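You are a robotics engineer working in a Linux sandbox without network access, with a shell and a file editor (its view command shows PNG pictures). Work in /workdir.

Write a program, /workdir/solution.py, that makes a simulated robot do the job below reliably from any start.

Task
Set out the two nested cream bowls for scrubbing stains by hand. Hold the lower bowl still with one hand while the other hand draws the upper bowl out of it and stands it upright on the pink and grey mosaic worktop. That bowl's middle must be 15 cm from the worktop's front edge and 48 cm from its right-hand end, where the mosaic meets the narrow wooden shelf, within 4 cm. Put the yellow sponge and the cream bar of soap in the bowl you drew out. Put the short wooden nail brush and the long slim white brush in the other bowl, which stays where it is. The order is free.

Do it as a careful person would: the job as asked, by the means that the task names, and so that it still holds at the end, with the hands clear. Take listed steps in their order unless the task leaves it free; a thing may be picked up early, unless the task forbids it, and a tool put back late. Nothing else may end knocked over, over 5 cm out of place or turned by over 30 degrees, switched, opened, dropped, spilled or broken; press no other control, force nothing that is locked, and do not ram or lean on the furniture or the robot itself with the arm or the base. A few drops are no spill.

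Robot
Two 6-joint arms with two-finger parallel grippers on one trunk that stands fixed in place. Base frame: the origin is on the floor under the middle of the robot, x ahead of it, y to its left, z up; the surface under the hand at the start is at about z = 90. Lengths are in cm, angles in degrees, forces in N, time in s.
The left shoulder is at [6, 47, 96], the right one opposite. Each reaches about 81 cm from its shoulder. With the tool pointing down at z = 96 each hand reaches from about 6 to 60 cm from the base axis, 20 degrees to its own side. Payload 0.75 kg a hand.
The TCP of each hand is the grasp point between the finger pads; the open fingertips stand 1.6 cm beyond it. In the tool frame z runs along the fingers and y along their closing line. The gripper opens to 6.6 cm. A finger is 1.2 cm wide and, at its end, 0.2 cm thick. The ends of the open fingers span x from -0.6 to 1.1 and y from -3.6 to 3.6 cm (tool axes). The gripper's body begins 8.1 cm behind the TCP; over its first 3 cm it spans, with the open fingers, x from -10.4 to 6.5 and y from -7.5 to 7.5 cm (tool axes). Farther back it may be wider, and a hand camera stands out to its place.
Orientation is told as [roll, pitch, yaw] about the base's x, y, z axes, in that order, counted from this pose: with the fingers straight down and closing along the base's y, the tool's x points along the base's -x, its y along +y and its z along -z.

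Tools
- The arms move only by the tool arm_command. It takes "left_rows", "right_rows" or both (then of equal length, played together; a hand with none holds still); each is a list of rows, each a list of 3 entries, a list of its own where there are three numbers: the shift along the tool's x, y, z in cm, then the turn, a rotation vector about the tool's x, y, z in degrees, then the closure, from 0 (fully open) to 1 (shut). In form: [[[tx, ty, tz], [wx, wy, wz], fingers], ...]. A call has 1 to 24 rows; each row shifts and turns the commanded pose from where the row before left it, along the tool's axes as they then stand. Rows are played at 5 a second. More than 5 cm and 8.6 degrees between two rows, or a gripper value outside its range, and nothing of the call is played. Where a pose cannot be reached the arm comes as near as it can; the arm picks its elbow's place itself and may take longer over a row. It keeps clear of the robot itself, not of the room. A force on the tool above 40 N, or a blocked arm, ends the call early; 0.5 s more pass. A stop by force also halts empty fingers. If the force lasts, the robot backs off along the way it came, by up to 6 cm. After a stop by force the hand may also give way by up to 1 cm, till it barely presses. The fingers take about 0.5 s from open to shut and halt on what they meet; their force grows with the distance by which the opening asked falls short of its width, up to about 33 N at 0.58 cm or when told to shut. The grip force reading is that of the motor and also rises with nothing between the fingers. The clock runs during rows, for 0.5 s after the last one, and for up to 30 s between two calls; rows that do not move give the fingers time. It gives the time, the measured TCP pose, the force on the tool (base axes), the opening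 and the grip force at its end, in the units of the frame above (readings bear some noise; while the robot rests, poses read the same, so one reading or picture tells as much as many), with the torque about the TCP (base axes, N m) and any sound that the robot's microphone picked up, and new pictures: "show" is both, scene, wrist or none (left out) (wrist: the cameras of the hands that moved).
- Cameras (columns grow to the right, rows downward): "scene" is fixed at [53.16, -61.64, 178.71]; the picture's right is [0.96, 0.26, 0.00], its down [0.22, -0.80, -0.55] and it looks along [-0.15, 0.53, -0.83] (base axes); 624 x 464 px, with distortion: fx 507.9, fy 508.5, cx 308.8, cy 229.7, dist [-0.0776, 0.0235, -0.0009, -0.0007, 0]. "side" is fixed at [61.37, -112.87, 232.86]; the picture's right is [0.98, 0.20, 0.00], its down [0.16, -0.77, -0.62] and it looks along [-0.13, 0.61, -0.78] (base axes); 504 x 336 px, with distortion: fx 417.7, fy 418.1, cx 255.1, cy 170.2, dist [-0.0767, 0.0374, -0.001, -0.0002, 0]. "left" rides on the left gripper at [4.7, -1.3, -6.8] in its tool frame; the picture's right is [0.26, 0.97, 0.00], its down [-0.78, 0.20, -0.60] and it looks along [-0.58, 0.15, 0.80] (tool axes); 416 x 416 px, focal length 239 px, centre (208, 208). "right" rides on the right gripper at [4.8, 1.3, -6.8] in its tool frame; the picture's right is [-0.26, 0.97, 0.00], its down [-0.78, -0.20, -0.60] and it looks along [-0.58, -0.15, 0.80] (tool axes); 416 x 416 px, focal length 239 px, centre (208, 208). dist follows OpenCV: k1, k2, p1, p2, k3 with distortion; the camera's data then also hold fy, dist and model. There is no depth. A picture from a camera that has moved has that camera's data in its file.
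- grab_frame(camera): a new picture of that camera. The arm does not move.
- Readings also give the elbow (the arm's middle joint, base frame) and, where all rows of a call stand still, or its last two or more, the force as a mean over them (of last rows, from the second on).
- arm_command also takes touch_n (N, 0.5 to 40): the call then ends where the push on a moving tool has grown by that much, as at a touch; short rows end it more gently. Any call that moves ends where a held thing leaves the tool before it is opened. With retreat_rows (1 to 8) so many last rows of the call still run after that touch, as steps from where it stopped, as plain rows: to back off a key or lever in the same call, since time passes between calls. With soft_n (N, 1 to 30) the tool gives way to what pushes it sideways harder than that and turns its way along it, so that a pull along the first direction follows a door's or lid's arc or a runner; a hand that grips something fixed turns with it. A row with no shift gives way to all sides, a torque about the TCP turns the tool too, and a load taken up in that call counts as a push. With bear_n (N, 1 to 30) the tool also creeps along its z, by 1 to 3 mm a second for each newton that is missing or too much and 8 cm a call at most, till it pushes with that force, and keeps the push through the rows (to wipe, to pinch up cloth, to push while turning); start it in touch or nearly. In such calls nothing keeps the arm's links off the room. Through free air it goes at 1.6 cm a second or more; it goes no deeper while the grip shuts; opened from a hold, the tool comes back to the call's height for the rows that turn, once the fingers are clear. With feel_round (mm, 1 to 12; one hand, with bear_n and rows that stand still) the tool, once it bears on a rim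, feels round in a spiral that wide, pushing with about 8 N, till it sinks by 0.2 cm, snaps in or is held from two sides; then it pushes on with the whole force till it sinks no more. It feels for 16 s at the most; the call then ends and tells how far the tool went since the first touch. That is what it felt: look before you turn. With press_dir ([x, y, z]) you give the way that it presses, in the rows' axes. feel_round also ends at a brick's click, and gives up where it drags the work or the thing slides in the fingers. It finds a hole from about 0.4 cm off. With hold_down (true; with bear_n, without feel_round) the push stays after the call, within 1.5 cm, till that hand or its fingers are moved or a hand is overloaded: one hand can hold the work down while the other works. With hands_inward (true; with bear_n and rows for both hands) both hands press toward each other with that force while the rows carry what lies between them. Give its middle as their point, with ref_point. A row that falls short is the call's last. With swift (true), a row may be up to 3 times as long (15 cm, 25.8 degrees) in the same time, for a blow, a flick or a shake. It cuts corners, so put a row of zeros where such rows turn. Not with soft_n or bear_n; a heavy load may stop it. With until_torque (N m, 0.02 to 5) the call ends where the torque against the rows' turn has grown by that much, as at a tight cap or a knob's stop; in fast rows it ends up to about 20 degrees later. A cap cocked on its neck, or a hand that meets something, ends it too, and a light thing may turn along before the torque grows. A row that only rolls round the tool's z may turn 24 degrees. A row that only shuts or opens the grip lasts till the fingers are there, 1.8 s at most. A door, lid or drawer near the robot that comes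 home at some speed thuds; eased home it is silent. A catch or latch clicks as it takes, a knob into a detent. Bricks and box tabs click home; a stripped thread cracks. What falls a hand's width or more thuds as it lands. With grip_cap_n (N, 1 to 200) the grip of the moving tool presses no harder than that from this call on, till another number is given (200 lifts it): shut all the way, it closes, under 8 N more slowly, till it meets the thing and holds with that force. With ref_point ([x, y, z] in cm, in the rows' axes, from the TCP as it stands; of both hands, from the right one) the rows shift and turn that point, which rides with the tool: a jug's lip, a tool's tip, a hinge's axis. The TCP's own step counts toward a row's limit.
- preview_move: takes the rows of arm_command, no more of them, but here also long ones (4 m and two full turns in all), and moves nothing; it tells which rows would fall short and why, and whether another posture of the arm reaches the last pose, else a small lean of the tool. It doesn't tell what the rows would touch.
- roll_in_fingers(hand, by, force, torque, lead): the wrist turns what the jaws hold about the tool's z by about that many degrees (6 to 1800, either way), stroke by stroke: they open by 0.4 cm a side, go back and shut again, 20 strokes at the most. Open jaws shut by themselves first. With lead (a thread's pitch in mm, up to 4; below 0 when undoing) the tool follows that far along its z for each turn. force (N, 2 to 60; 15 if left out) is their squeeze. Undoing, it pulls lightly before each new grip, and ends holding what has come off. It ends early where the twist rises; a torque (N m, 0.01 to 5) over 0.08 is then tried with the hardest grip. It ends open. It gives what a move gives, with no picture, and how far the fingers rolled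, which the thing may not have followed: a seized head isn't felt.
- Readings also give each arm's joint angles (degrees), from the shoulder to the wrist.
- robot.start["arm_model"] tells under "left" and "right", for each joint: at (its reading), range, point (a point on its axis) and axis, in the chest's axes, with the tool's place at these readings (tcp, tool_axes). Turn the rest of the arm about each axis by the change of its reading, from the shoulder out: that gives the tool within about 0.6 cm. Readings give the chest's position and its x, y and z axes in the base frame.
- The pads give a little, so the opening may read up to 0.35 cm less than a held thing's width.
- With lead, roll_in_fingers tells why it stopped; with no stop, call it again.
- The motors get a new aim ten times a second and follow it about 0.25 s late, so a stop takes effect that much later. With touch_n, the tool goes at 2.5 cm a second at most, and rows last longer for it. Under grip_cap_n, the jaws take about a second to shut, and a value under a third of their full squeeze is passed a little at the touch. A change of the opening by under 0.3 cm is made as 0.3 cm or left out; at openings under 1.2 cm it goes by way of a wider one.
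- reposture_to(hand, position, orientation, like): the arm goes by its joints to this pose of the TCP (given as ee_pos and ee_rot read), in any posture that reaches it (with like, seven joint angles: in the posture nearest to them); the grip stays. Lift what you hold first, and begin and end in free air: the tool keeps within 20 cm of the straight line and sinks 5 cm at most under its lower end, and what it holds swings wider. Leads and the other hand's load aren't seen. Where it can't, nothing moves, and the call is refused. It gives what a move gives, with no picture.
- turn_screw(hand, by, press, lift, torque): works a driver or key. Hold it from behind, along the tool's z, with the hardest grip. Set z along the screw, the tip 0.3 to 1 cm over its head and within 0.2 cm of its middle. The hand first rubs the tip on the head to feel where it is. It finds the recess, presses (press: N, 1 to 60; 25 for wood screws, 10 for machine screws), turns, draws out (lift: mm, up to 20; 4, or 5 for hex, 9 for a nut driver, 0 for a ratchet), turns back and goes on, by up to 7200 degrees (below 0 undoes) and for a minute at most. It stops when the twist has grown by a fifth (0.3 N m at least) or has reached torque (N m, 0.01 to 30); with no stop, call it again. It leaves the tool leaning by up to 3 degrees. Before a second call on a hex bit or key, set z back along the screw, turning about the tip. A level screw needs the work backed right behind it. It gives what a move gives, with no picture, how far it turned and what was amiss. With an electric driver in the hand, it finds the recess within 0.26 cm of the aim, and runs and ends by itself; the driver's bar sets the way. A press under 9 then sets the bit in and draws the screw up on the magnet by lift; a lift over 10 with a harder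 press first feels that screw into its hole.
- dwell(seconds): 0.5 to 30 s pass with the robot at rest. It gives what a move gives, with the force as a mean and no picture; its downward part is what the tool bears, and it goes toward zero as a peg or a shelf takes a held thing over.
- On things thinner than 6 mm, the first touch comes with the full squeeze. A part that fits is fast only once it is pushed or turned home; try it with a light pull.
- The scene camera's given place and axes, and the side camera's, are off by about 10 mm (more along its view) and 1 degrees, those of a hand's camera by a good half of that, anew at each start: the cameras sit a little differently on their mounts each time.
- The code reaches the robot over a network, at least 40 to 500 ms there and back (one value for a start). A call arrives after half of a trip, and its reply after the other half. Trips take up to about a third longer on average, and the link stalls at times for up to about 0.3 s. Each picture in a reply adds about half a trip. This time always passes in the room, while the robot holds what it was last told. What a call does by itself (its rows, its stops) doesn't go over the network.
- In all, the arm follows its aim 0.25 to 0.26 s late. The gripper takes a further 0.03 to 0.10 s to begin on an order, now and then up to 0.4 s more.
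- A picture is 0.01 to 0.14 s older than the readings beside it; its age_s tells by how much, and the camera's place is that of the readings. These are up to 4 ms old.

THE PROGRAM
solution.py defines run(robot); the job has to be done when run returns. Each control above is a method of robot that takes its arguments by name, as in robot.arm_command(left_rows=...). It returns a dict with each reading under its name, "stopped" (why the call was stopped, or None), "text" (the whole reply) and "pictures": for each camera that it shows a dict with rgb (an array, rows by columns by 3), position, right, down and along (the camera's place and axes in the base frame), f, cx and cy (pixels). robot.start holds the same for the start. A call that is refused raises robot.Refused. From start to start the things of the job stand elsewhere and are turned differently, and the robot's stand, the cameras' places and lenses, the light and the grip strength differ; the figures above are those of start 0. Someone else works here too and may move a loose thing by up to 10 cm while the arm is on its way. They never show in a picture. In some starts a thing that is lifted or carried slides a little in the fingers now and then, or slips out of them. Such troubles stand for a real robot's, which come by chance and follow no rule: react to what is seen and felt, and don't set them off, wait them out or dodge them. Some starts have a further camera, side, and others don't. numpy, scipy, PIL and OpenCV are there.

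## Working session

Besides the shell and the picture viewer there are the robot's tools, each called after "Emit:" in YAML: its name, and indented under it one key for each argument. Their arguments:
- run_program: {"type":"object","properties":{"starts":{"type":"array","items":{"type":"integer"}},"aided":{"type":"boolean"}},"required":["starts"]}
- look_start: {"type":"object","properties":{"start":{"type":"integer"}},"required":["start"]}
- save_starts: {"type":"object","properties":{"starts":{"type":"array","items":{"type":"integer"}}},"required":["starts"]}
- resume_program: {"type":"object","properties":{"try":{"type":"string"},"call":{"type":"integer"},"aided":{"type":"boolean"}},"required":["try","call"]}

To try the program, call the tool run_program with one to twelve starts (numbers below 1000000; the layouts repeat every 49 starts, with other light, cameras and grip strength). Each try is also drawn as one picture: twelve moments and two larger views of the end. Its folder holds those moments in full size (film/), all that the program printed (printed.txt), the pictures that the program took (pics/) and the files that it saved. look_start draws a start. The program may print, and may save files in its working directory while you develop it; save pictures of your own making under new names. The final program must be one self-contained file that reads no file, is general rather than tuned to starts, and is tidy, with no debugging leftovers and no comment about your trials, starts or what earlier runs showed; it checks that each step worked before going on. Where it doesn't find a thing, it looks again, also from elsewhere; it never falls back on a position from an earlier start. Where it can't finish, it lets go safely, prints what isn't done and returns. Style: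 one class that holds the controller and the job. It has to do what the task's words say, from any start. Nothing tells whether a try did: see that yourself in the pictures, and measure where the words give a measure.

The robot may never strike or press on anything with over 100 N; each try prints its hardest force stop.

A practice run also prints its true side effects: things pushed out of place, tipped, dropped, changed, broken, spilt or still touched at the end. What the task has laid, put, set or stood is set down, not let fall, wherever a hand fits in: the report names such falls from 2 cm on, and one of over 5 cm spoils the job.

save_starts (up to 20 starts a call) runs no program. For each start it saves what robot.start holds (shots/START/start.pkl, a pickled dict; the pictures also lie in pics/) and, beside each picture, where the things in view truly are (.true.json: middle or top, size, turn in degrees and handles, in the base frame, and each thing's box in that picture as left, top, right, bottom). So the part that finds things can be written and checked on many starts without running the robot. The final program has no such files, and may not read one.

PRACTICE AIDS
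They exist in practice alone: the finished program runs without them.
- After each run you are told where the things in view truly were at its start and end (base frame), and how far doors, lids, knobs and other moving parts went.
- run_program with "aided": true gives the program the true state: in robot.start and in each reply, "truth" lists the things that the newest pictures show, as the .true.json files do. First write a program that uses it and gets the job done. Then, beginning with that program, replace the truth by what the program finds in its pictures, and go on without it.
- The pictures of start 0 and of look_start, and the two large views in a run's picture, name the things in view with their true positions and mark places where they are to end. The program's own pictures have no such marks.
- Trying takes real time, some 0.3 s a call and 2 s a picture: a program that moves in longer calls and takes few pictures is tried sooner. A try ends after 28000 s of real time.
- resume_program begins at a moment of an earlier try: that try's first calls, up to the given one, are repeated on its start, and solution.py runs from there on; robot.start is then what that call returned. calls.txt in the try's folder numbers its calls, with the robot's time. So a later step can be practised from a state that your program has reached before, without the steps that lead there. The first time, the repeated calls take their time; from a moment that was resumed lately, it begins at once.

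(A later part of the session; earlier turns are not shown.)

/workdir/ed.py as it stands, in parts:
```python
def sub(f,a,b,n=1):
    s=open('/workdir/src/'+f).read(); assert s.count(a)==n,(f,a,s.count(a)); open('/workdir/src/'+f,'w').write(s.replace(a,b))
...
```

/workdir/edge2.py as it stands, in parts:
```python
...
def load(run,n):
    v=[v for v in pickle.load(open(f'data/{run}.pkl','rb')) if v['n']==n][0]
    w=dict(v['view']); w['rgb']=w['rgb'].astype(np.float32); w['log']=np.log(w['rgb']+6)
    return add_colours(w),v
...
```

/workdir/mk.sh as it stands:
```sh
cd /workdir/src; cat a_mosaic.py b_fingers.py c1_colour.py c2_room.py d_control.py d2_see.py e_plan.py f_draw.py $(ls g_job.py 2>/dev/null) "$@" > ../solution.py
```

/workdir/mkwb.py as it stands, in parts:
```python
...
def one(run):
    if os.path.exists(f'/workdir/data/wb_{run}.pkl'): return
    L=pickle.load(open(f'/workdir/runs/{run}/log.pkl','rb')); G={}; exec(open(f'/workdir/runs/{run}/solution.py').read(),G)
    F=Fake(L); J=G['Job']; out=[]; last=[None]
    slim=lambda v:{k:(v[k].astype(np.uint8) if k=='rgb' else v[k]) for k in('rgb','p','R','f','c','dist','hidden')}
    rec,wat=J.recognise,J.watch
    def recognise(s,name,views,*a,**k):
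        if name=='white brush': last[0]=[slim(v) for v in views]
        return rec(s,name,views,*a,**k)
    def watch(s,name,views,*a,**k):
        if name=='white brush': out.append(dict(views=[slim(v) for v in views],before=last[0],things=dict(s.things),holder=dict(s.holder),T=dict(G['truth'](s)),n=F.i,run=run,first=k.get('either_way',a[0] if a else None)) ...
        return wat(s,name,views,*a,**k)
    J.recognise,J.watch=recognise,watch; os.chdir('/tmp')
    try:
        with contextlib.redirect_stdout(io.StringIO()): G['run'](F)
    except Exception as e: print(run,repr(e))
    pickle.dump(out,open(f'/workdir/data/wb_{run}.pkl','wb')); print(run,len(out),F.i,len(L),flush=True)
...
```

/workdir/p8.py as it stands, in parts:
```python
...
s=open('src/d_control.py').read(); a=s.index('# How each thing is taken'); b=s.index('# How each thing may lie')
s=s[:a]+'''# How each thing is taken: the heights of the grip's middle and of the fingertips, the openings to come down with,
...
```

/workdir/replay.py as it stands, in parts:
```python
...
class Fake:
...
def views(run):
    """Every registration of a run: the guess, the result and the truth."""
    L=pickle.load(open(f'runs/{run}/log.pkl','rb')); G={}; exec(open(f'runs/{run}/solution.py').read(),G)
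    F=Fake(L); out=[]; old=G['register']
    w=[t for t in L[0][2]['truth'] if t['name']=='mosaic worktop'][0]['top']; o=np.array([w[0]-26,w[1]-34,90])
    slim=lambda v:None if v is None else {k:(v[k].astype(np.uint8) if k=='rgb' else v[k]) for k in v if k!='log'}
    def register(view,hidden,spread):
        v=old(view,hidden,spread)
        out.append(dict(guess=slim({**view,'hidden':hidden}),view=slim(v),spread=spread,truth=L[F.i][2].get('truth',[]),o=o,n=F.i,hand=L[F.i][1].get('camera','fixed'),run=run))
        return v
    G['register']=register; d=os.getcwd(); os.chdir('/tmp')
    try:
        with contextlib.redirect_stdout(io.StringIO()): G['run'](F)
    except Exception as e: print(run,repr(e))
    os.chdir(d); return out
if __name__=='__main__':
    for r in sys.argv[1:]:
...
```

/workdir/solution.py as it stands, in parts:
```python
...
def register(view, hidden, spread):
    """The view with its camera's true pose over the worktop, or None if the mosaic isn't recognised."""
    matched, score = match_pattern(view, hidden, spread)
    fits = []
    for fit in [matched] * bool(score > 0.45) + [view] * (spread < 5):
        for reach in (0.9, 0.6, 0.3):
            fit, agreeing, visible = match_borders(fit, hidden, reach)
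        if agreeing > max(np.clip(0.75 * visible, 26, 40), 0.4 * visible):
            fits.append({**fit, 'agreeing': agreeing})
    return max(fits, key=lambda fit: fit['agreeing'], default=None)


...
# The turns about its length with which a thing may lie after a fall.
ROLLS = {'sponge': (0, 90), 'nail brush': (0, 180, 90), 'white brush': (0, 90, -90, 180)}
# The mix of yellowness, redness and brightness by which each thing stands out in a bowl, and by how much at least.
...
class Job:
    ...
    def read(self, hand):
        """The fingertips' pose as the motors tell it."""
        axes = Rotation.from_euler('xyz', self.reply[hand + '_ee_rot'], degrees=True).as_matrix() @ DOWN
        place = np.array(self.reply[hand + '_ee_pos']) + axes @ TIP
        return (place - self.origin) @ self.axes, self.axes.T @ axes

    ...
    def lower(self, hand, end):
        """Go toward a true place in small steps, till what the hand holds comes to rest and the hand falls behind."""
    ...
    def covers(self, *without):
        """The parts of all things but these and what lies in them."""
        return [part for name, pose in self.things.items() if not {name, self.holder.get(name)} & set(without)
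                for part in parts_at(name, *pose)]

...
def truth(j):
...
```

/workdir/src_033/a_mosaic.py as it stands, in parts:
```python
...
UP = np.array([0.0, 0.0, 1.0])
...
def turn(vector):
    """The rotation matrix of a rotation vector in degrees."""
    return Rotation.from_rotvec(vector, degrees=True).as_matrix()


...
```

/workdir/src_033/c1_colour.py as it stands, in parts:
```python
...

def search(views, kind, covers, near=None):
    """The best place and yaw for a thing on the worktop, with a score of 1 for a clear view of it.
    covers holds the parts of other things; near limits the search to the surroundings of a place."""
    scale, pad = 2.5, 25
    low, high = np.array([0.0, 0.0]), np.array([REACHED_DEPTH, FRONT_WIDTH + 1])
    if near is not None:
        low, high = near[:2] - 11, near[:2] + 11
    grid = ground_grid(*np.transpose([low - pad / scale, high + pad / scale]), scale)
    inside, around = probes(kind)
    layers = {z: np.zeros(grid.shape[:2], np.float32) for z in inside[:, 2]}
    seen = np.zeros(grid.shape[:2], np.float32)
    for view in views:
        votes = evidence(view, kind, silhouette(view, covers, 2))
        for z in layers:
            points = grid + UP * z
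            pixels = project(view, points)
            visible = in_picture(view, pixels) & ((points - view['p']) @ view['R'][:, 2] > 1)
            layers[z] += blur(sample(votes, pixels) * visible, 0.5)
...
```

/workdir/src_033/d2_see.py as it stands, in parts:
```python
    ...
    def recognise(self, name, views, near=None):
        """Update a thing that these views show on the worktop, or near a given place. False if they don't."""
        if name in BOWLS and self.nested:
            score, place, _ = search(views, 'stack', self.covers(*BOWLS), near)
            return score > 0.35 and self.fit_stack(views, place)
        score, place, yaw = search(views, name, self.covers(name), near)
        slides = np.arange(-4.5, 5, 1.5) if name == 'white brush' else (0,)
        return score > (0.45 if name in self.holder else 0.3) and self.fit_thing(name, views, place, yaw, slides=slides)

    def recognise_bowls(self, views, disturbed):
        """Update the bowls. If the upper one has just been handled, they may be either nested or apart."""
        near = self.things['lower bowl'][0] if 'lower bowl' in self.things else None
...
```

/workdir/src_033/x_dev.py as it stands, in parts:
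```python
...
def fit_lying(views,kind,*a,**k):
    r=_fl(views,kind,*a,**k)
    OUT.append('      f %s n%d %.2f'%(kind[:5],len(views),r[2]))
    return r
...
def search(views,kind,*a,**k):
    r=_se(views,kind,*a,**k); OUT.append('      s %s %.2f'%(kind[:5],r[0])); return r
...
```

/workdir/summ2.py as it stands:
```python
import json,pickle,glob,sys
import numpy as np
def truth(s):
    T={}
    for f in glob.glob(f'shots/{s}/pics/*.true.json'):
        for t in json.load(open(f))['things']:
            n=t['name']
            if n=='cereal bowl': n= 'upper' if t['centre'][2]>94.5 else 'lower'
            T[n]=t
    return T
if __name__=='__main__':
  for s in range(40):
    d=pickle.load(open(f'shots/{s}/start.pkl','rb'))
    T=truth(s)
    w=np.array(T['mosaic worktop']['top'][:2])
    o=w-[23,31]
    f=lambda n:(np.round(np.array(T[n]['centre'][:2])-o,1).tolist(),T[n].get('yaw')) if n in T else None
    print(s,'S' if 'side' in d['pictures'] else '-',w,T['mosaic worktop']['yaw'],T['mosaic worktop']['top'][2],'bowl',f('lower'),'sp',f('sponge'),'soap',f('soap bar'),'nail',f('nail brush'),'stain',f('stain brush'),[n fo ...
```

View /workdir/v/up2.png

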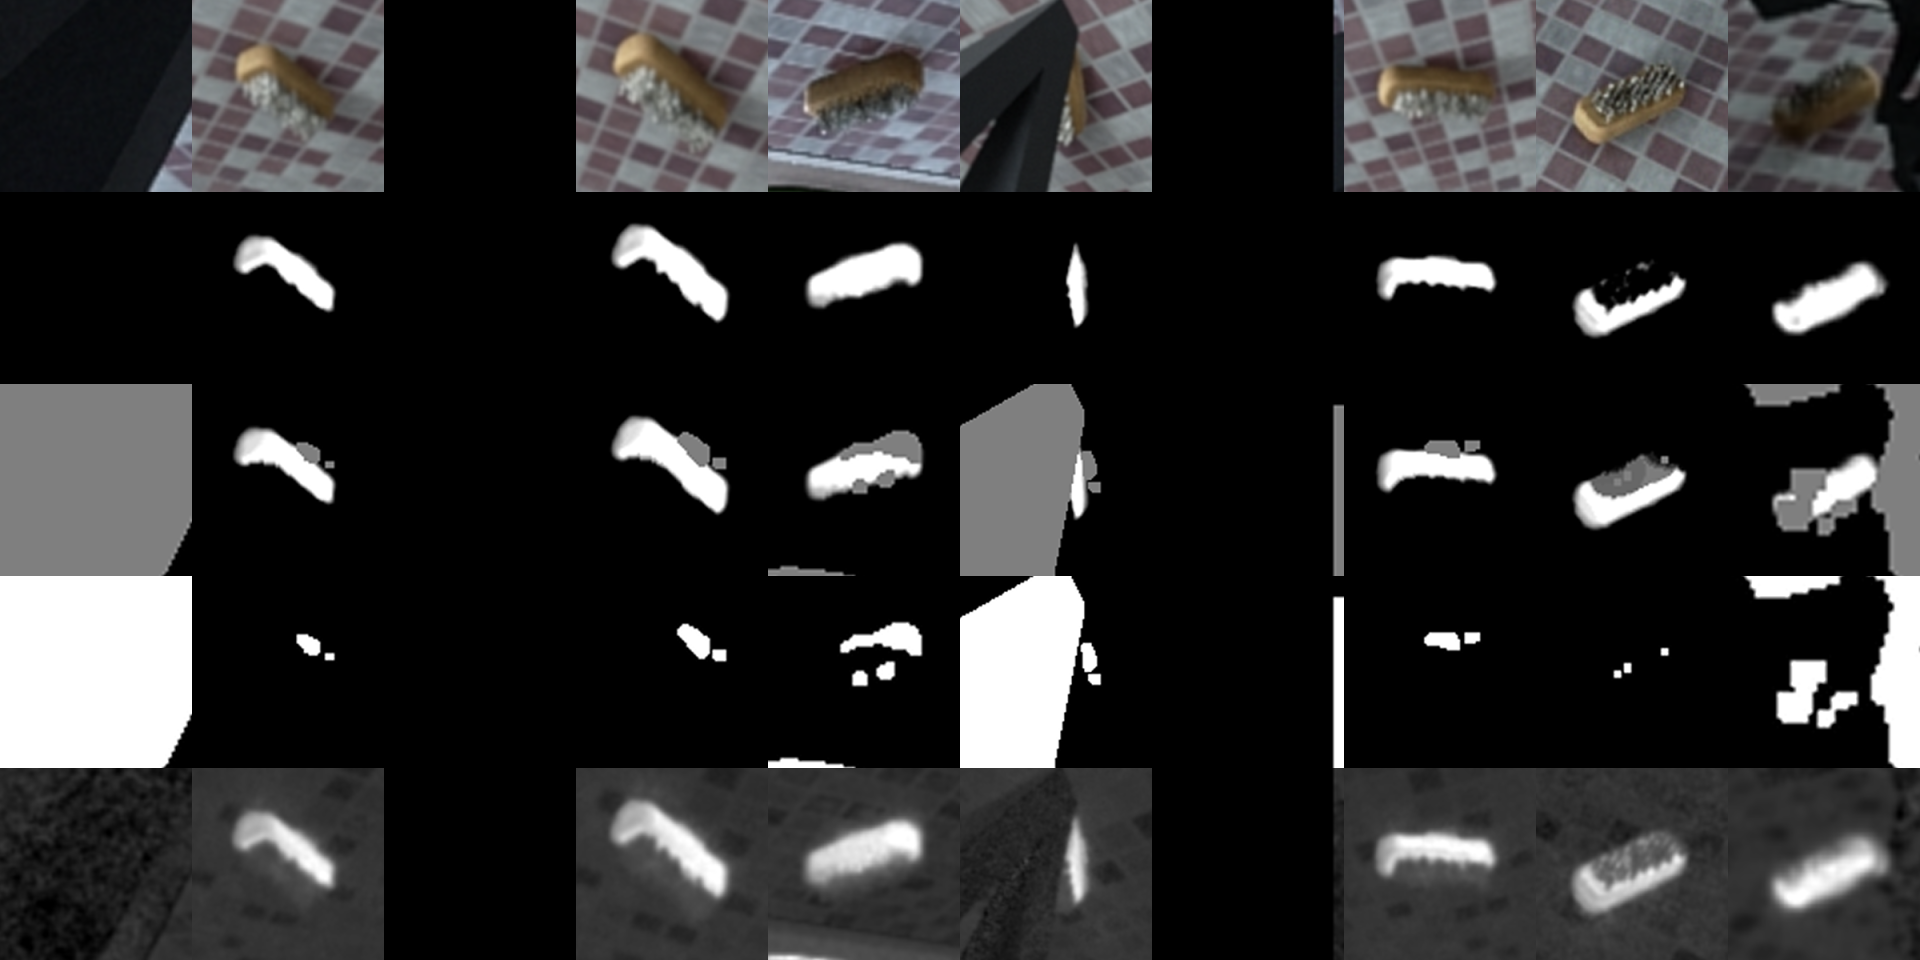

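```bash
cd /workdir && grep -n "REACHED_DEPTH" src/*.py | head; cat > up3.py <<'E'
"""Every look for the nail brush in a run while it lies rolled over, with the truth."""
import pickle,sys,io,contextlib,os,numpy as np
from replay import Fake
from multiprocessing import Pool
def one(run):
    L=pickle.load(open(f'/workdir/runs/{run}/log.pkl','rb')); G={}; exec(open(f'/workdir/runs/{run}/solution.py').read(),G)
    F=Fake(L); J=G['Job']; out=[]
    w=[t for t in L[0][2]['truth'] if t['name']=='mosaic worktop'][0]['top']; o=np.array([w[0]-26,w[1]-34,90])
    def tr():
        for i in range(F.i,-1,-1):
            for t in L[i][2].get('truth',[]):
                if t['name']=='nail brush': return t['centre']-o,t['yaw'],t['tilt']
    def wrap(fn):
        old=getattr(J,fn)
        def f(s,name,views,*a,**k):
            if name=='nail brush':
                t=tr()
                if t[2]>45 and 1<t[0][2]<2.2 and name not in s.holder and len(out)<9 and views:
                    out.append(dict(run=run,i=F.i,fn=fn,views=[{k:v[k] for k in v if k!='log'} for v in views],covers=s.covers(name),t=t))
            return old(s,name,views,*a,**k)
        setattr(J,fn,f)
    wrap('recognise'); wrap('watch'); os.chdir('/tmp')
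    try:
        with contextlib.redirect_stdout(io.StringIO()): G['run'](F)
    except BaseException as e: print(run,repr(e))
    pickle.dump(out,open(f'/workdir/data/up3_{run}.pkl','wb')); return run,[(d['i'],d['fn'][0],len(d['views']),d['t'][2]) for d in out]
if __name__=='__main__':
    for r in Pool(2).map(one,sys.argv[1:],1): print(r)
E
df -h /workdir | tail -1; time python up3.py 033_start184 023_start19 023_start38 023_start0 023_start14 023_start4 028_start68 032_start165
```

```text
src/a_mosaic.py:44:REACHED_DEPTH = 41.0
src/c1_colour.py:197:    low, high = np.array([0.0, 0.0]), np.array([REACHED_DEPTH, FRONT_WIDTH + 1])
/dev/vda        252G   14G   68G  17% /
('033_start184', [(163, 'r', 4, 180), (169, 'r', 6, 180), (175, 'r', 8, 180), (181, 'r', 10, 180), (187, 'r', 4, 180), (193, 'r', 6, 180), (199, 'r', 8, 180), (205, 'r', 10, 180), (211, 'r', 4, 180)])
('023_start19', [(222, 'r', 4, 180), (228, 'r', 6, 180), (234, 'r', 8, 180), (236, 'w', 1, 180), (239, 'w', 1, 180)])
('023_start38', [(195, 'r', 4, 180), (201, 'r', 6, 180), (203, 'w', 1, 180), (206, 'w', 1, 180)])
('023_start0', [(208, 'r', 4, 90), (210, 'w', 1, 90), (213, 'w', 1, 90)])
('023_start14', [(203, 'r', 4, 90), (205, 'w', 1, 90), (208, 'w', 1, 90)])
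('023_start4', [(205, 'r', 4, 90), (207, 'w', 1, 90), (210, 'w', 1, 90), (219, 'r', 4, 77), (221, 'w', 1, 77), (224, 'w', 1, 77), (234, 'r', 4, 90), (236, 'w', 1, 90), (239, 'w', 1, 90)])
('028_start68', [(156, 'r', 4, 77), (158, 'w', 1, 77), (161, 'w', 1, 77), (172, 'r', 4, 90), (174, 'w', 1, 90), (177, 'w', 1, 90), (188, 'r', 4, 90), (190, 'w', 1, 90), (193, 'w', 1, 90)])
('032_start165', [(157, 'r', 4, 90), (159, 'w', 1, 90), (162, 'w', 1, 90)])
real	5m25.796s
user	10m25.180s
sys	0m6.032s
```

```bash
cd /workdir && cat > up4.py <<'E'
from offl import *
import glob
from multiprocessing import Pool
P0=probes
def one(f):
    global probes
    out=[]
    for d in pickle.load(open(f,'rb'))[:5]:
        if d['fn']!='recognise': continue
        c,yaw,t=d['t']; s='%s %d n%d t%d '%(d['run'],d['i'],len(d['views']),t)
        for z in (2.4,1.0,0.3):
            probes=lambda k:[p*[1,1,0]+UP*z for p in P0(k)]
            sc,p,y=search(d['views'],'nail brush',d['covers'])
            q,y2,sh=fit_lying(d['views'],'nail brush',p,y,d['covers'])
            A=turn(UP*yaw)
            s+='| z%.1f %.2f e%s -> %.2f e%s %3.0f '%(z,sc,((p-c)@A)[:2],sh,((q-c)@A)[:2],(y2-yaw+90)%180-90)
        out.append(s)
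    return '\n'.join(out)
if __name__=='__main__': print('\n'.join(Pool(2).map(one,sorted(glob.glob('data/up3_*.pkl')),1)))
E
time python up4.py
```

```text
023_start0 208 n4 t90 | z2.4 1.23 e[-0. -1.] -> 0.91 e[-0.  -0.8]   0 | z1.0 1.23 e[-0. -1.] -> 0.91 e[-0.  -0.8]   0 | z0.3 1.23 e[-0. -1.] -> 0.91 e[-0.  -0.8]   0 
023_start14 203 n4 t90 | z2.4 0.50 e[ 0.2 -0.8] -> 0.74 e[-0.1 -0.6]  -0 | z1.0 0.50 e[ 0.2 -0.8] -> 0.74 e[-0.1 -0.6]  -0 | z0.3 0.50 e[ 0.2 -0.8] -> 0.74 e[-0.1 -0.6]  -0 
023_start19 222 n4 t180 | z2.4 0.21 e[-0.3 -1.6] -> 0.35 e[-0.3 -1.5]  -5 | z1.0 0.21 e[-0.3 -1.6] -> 0.35 e[-0.3 -1.5]  -5 | z0.3 0.21 e[-0.3 -1.6] -> 0.35 e[-0.3 -1.5]  -5 
023_start19 228 n6 t180 | z2.4 0.64 e[-0.8 -1.3] -> 0.32 e[-0.3 -1.2]  -3 | z1.0 0.64 e[-0.8 -1.3] -> 0.32 e[-0.3 -1.2]  -3 | z0.3 0.64 e[-0.8 -1.3] -> 0.32 e[-0.3 -1.2]  -3 
023_start19 234 n8 t180 | z2.4 0.77 e[-0.5 -1.2] -> 0.58 e[ 0.  -0.4]  -3 | z1.0 0.77 e[-0.5 -1.2] -> 0.58 e[ 0.  -0.4]  -3 | z0.3 0.77 e[-0.5 -1.2] -> 0.58 e[ 0.  -0.4]  -3 
023_start38 195 n4 t180 | z2.4 0.20 e[-0.7  1.5] -> 0.49 e[-0.5  0.9]  -1 | z1.0 0.20 e[-0.7  1.5] -> 0.49 e[-0.5  0.9]  -1 | z0.3 0.20 e[-0.7  1.5] -> 0.49 e[-0.5  0.9]  -1 
023_start38 201 n6 t180 | z2.4 0.33 e[-0.3  1.6] -> 0.52 e[-0.4  0.9]  -2 | z1.0 0.33 e[-0.3  1.6] -> 0.52 e[-0.4  0.9]  -2 | z0.3 0.33 e[-0.3  1.6] -> 0.52 e[-0.4  0.9]  -2 
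023_start4 205 n4 t90 | z2.4 0.57 e[-0.  1.] -> 0.69 e[0.2 0.7]   1 | z1.0 0.57 e[-0.  1.] -> 0.69 e[0.2 0.7]   1 | z0.3 0.57 e[-0.  1.] -> 0.69 e[0.2 0.7]   1 
023_start4 219 n4 t77 | z2.4 0.54 e[-0.   0.8] -> 0.63 e[0.2 0.5]   2 | z1.0 0.54 e[-0.   0.8] -> 0.63 e[0.2 0.5]   2 | z0.3 0.54 e[-0.   0.8] -> 0.63 e[0.2 0.5]   2 
028_start68 156 n4 t77 | z2.4 0.92 e[-0.1  0.9] -> 0.62 e[-0.2  0.7]   1 | z1.0 0.92 e[-0.1  0.9] -> 0.62 e[-0.2  0.7]   1 | z0.3 0.92 e[-0.1  0.9] -> 0.62 e[-0.2  0.7]   1 
028_start68 172 n4 t90 | z2.4 0.88 e[-0.3  1.2] -> 0.65 e[-0.2  0.8]   1 | z1.0 0.88 e[-0.3  1.2] -> 0.65 e[-0.2  0.8]   1 | z0.3 0.88 e[-0.3  1.2] -> 0.65 e[-0.2  0.8]   1 
032_start165 157 n4 t90 | z2.4 1.04 e[-0.2 -0.9] -> 0.81 e[-0.3 -0.7]  -0 | z1.0 1.04 e[-0.2 -0.9] -> 0.81 e[-0.3 -0.7]  -0 | z0.3 1.04 e[-0.2 -0.9] -> 0.81 e[-0.3 -0.7]  -0 
033_start184 163 n4 t180 | z2.4 0.00 e[-15.8 -37.3] -> 0.00 e[-15.8 -37.3] -61 | z1.0 0.00 e[-15.8 -37.3] -> 0.00 e[-15.8 -37.3] -61 | z0.3 0.00 e[-15.8 -37.3] -> 0.00 e[-15.8 -37.3] -61 
033_start184 169 n6 t180 | z2.4 0.09 e[ 1.9 -1.5] -> 0.31 e[ 0.9 -0.7]   2 | z1.0 0.09 e[ 1.9 -1.5] -> 0.31 e[ 0.9 -0.7]   2 | z0.3 0.09 e[ 1.9 -1.5] -> 0.31 e[ 0.9 -0.7]   2 
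033_start184 175 n8 t180 | z2.4 0.07 e[ 1.2 -1.9] -> 0.24 e[ 1.1 -1.6]  27 | z1.0 0.07 e[ 1.2 -1.9] -> 0.24 e[ 1.1 -1.6]  27 | z0.3 0.07 e[ 1.2 -1.9] -> 0.24 e[ 1.1 -1.6]  27 
033_start184 181 n10 t180 | z2.4 0.36 e[ 1.2 -1.9] -> 0.21 e[ 1.1 -1.7]  26 | z1.0 0.36 e[ 1.2 -1.9] -> 0.21 e[ 1.1 -1.7]  26 | z0.3 0.36 e[ 1.2 -1.9] -> 0.21 e[ 1.1 -1.7]  26 
033_start184 187 n4 t180 | z2.4 0.00 e[-15.8 -37.3] -> 0.00 e[-15.8 -37.3] -61 | z1.0 0.00 e[-15.8 -37.3] -> 0.00 e[-15.8 -37.3] -61 | z0.3 0.00 e[-15.8 -37.3] -> 0.00 e[-15.8 -37.3] -61 
real	0m10.367s
user	0m14.786s
sys	0m0.623s
```

```bash
cd /workdir && sed -i 's/^    global probes/    import offl/; s/            probes=lambda/            offl.probes=lambda/' up4.py && python up4.py
```

```text
023_start0 208 n4 t90 | z2.4 1.23 e[-0. -1.] -> 0.91 e[-0.  -0.8]   0 | z1.0 1.32 e[ 0.1 -0.2] -> 0.91 e[-0.  -0.8]   0 | z0.3 1.28 e[0.  0.2] -> 0.50 e[ 0.  -0.1]  -0 
023_start14 203 n4 t90 | z2.4 0.50 e[ 0.2 -0.8] -> 0.74 e[-0.1 -0.6]  -0 | z1.0 0.60 e[ 0.5 -1.7] -> 0.40 e[ 0.1 -1. ]  -1 | z0.3 0.51 e[ 1.7 -1.8] -> 0.26 e[ 1.3 -1.5]  -0 
023_start19 222 n4 t180 | z2.4 0.21 e[-0.3 -1.6] -> 0.35 e[-0.3 -1.5]  -5 | z1.0 0.73 e[-0.2 -0.7] -> 0.56 e[ 0.  -0.3]  -2 | z0.3 0.81 e[ 0.1 -0.2] -> 0.56 e[ 0.  -0.3]  -2 
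023_start19 228 n6 t180 | z2.4 0.64 e[-0.8 -1.3] -> 0.32 e[-0.3 -1.2]  -3 | z1.0 1.11 e[-0.3 -0.3] -> 0.54 e[ 0.  -0.3]  -1 | z0.3 1.19 e[ 0.1 -0.2] -> 0.55 e[ 0.  -0.3]  -1 
023_start19 234 n8 t180 | z2.4 0.77 e[-0.5 -1.2] -> 0.58 e[ 0.  -0.4]  -3 | z1.0 1.35 e[ 0.2 -0.6] -> 0.56 e[ 0.  -0.3]  -2 | z0.3 1.45 e[ 0.1 -0.2] -> 0.55 e[ 0.  -0.3]  -2 
023_start38 195 n4 t180 | z2.4 0.20 e[-0.7  1.5] -> 0.49 e[-0.5  0.9]  -1 | z1.0 0.49 e[-0.1  0.4] -> 0.63 e[-0.2  0.1]  -0 | z0.3 0.63 e[ 0. -0.] -> 0.64 e[-0.2  0.1]  -0 
023_start38 201 n6 t180 | z2.4 0.33 e[-0.3  1.6] -> 0.52 e[-0.4  0.9]  -2 | z1.0 0.62 e[-0.1  0.4] -> 0.63 e[-0.2  0.1]  -1 | z0.3 0.76 e[ 0. -0.] -> 0.63 e[-0.2  0.1]  -1 
023_start4 205 n4 t90 | z2.4 0.57 e[-0.  1.] -> 0.69 e[0.2 0.7]   1 | z1.0 0.44 e[-0.  1.] -> 0.67 e[0.2 0.7]   1 | z0.3 0.28 e[-0.5  1.3] -> 0.67 e[0.2 0.7]   1 
023_start4 219 n4 t77 | z2.4 0.54 e[-0.   0.8] -> 0.63 e[0.2 0.5]   2 | z1.0 0.42 e[-0.2  1.6] -> 0.60 e[0.2 0.6]   3 | z0.3 0.26 e[-0.2  1.6] -> 0.60 e[0.2 0.6]   3 
028_start68 156 n4 t77 | z2.4 0.92 e[-0.1  0.9] -> 0.62 e[-0.2  0.7]   1 | z1.0 0.77 e[-0.   1.7] -> 0.45 e[-0.2  0.9]   5 | z0.3 0.61 e[0.7 2.2] -> 0.40 e[-0.   1.6]   2 
028_start68 172 n4 t90 | z2.4 0.88 e[-0.3  1.2] -> 0.65 e[-0.2  0.8]   1 | z1.0 0.81 e[0.1 1.9] -> 0.51 e[-0.2  1.1]   6 | z0.3 0.64 e[0.3 2.3] -> 0.29 e[0.1 1.9]  -0 
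032_start165 157 n4 t90 | z2.4 1.04 e[-0.2 -0.9] -> 0.81 e[-0.3 -0.7]  -0 | z1.0 0.98 e[-0.6 -1.4] -> 0.81 e[-0.3 -0.7]  -0 | z0.3 0.82 e[ 0.2 -1.3] -> 0.80 e[-0.3 -0.7]  -0 
033_start184 163 n4 t180 | z2.4 0.00 e[-15.8 -37.3] -> 0.00 e[-15.8 -37.3] -61 | z1.0 0.53 e[ 0.7 -0.3] -> 0.69 e[0.4 0.1]  -0 | z0.3 0.67 e[-0.   0.2] -> 0.71 e[0.4 0.1]  -0 
033_start184 169 n6 t180 | z2.4 0.09 e[ 1.9 -1.5] -> 0.31 e[ 0.9 -0.7]   2 | z1.0 0.67 e[ 0.7 -0.3] -> 0.64 e[0.4 0.1]   0 | z0.3 0.89 e[-0.2 -0.3] -> 0.64 e[0.4 0.1]   0 
033_start184 175 n8 t180 | z2.4 0.07 e[ 1.2 -1.9] -> 0.24 e[ 1.1 -1.6]  27 | z1.0 0.95 e[ 0.7 -0.3] -> 0.59 e[0.4 0.1]   0 | z0.3 1.12 e[-0.   0.2] -> 0.59 e[0.4 0.1]   0 
033_start184 181 n10 t180 | z2.4 0.36 e[ 1.2 -1.9] -> 0.21 e[ 1.1 -1.7]  26 | z1.0 1.19 e[-0.2 -0.3] -> 0.61 e[0.3 0.1]   0 | z0.3 1.39 e[-0.   0.2] -> 0.61 e[0.3 0.1]   0 
033_start184 187 n4 t180 | z2.4 0.00 e[-15.8 -37.3] -> 0.00 e[-15.8 -37.3] -61 | z1.0 0.47 e[ 0.7 -0.3] -> 0.66 e[0.4 0.1]   0 | z0.3 0.66 e[-0.   0.2] -> 0.66 e[0.4 0.1]   0 
```

```bash
cd /workdir && python - <<'E'
from ed import *
sub('c1_colour.py','''def search(views, kind, covers, near=None):
    """The best place and yaw for a thing on the worktop, with a score of 1 for a clear view of it.
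    covers holds the parts of other things; near limits the search to the surroundings of a place."""
''','''def search(views, kind, covers, near=None, sunk=0.0):
    """The best place and yaw for a thing on the worktop, with a score of 1 for a clear view of it. covers holds the
    parts of other things, near limits the search to a place's surroundings, and sunk looks for the colour lower."""
''')
sub('c1_colour.py','''    inside, around = probes(kind)
    layers''','''    inside, around = (points - sunk * UP for points in probes(kind))
    layers''')
sub('d2_see.py','''        score, place, yaw = search(views, name, self.covers(name), near)
        slides =''','''        score, place, yaw = search(views, name, self.covers(name), near)
        if name == 'nail brush':
            bristles_up = search(views, name, self.covers(name), near, sunk=2.1)
            if bristles_up[0] > 1.15 * score:
                score, place, yaw = bristles_up
        slides =''')
E
sh mk.sh x_dev.py; awk 'length>120' solution.py | head -3 | cut -c1-80
grep -H "held thing left" runs/0[23]*/dev.txt | cut -c1-90; cat ev3.py | head -40
```

```text
        for t in B: T['lower bowl' if (t['centre']-T['o'])[2]<3.9 and (t['centre
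    return '%s true %s t%d err %s %.0f'%(n,c,t,(mid(j,n)-c)@turn(UP*y),(np.degre
        say(j,name,*names,r if isinstance(r,(bool,np.bool_)) else '',*[hand(j,h)
runs/020_start12/dev.txt:STOP 82 stopped in row 6 (left hand): the held thing left the too
runs/021_start20/dev.txt:STOP 76 stopped in row 5 (left hand): the held thing left the too
runs/021_start22/dev.txt:STOP 83 stopped in row 6 (left hand): the held thing left the too
runs/022_start20/dev.txt:STOP 88 stopped in row 5 (left hand): the held thing left the too
runs/024_start17/dev.txt:STOP 80 stopped in row 8 (left hand): the held thing left the too
runs/024_start37/dev.txt:STOP 152 stopped in row 6 (right hand): the held thing left the t
runs/024_start7/dev.txt:STOP 164 stopped in row 6 (right hand): the held thing left the to
runs/025_start61/dev.txt:STOP 230 stopped in row 8 (right hand): the held thing left the t
runs/025_start70/dev.txt:STOP 83 stopped in row 7 (left hand): the held thing left the too
runs/026_start136/dev.txt:STOP 80 stopped in row 7 (left hand): the held thing left the to
runs/026_start98/dev.txt:STOP 152 stopped in row 8 (right hand): the held thing left the t
runs/028_start68/dev.txt:STOP 149 stopped in row 8 (right hand): the held thing left the t
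runs/028_start68/dev.txt:STOP 181 stopped in row 10 (right hand): the held thing left the 
runs/028_start81/dev.txt:STOP 156 stopped in row 6 (right hand): the held thing left the t
runs/031_start63/dev.txt:STOP 154 stopped in row 10 (right hand): the held thing left the 
runs/031_start68/dev.txt:STOP 201 stopped in row 5 (right hand): the held thing left the t
runs/032_start165/dev.txt:STOP 147 stopped in row 1 (right hand): the held thing left the 
runs/033_start150/dev.txt:STOP 83 stopped in row 6 (left hand): the held thing left the to
runs/033_start150/dev.txt:STOP 101 stopped in row 8 (left hand): the held thing left the t
runs/033_start184/dev.txt:STOP 156 stopped in row 14 (right hand): the held thing left the
"""ev3.py KIND RUN:a-b ...: crops of picture and evidence around the true place"""
from ev2 import *
kind=sys.argv[1]; rows=[]
for a in sys.argv[2:]:
    V,T=sight(a); c,y,_=T[kind]; top=[]
    for w in V:
        p=project(w,c)
        if not in_picture(w,p): continue
        s=20*np.linalg.norm(c-w['p'])/w['f'][0]; M=np.array([[s,0,160-s*p[0]],[0,s,160-s*p[1]]])
        im=cv2.warpAffine((255*(w['rgb']/255)**.8).astype(np.uint8)[...,::-1],M,(320,320),flags=cv2.INTER_CUBIC)
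        e=cv2.warpAffine(np.clip(128+127*evidence(w,kind,w['hidden']),0,255).astype(np.uint8),M,(320,320))
        top.append(np.hstack([im,np.dstack([e]*3)]))
    top=(top+[np.zeros((320,640,3),np.uint8)]*3)[:3]; rows.append(np.hstack(top))
cv2.imwrite('v/c.png',np.vstack(rows))
```

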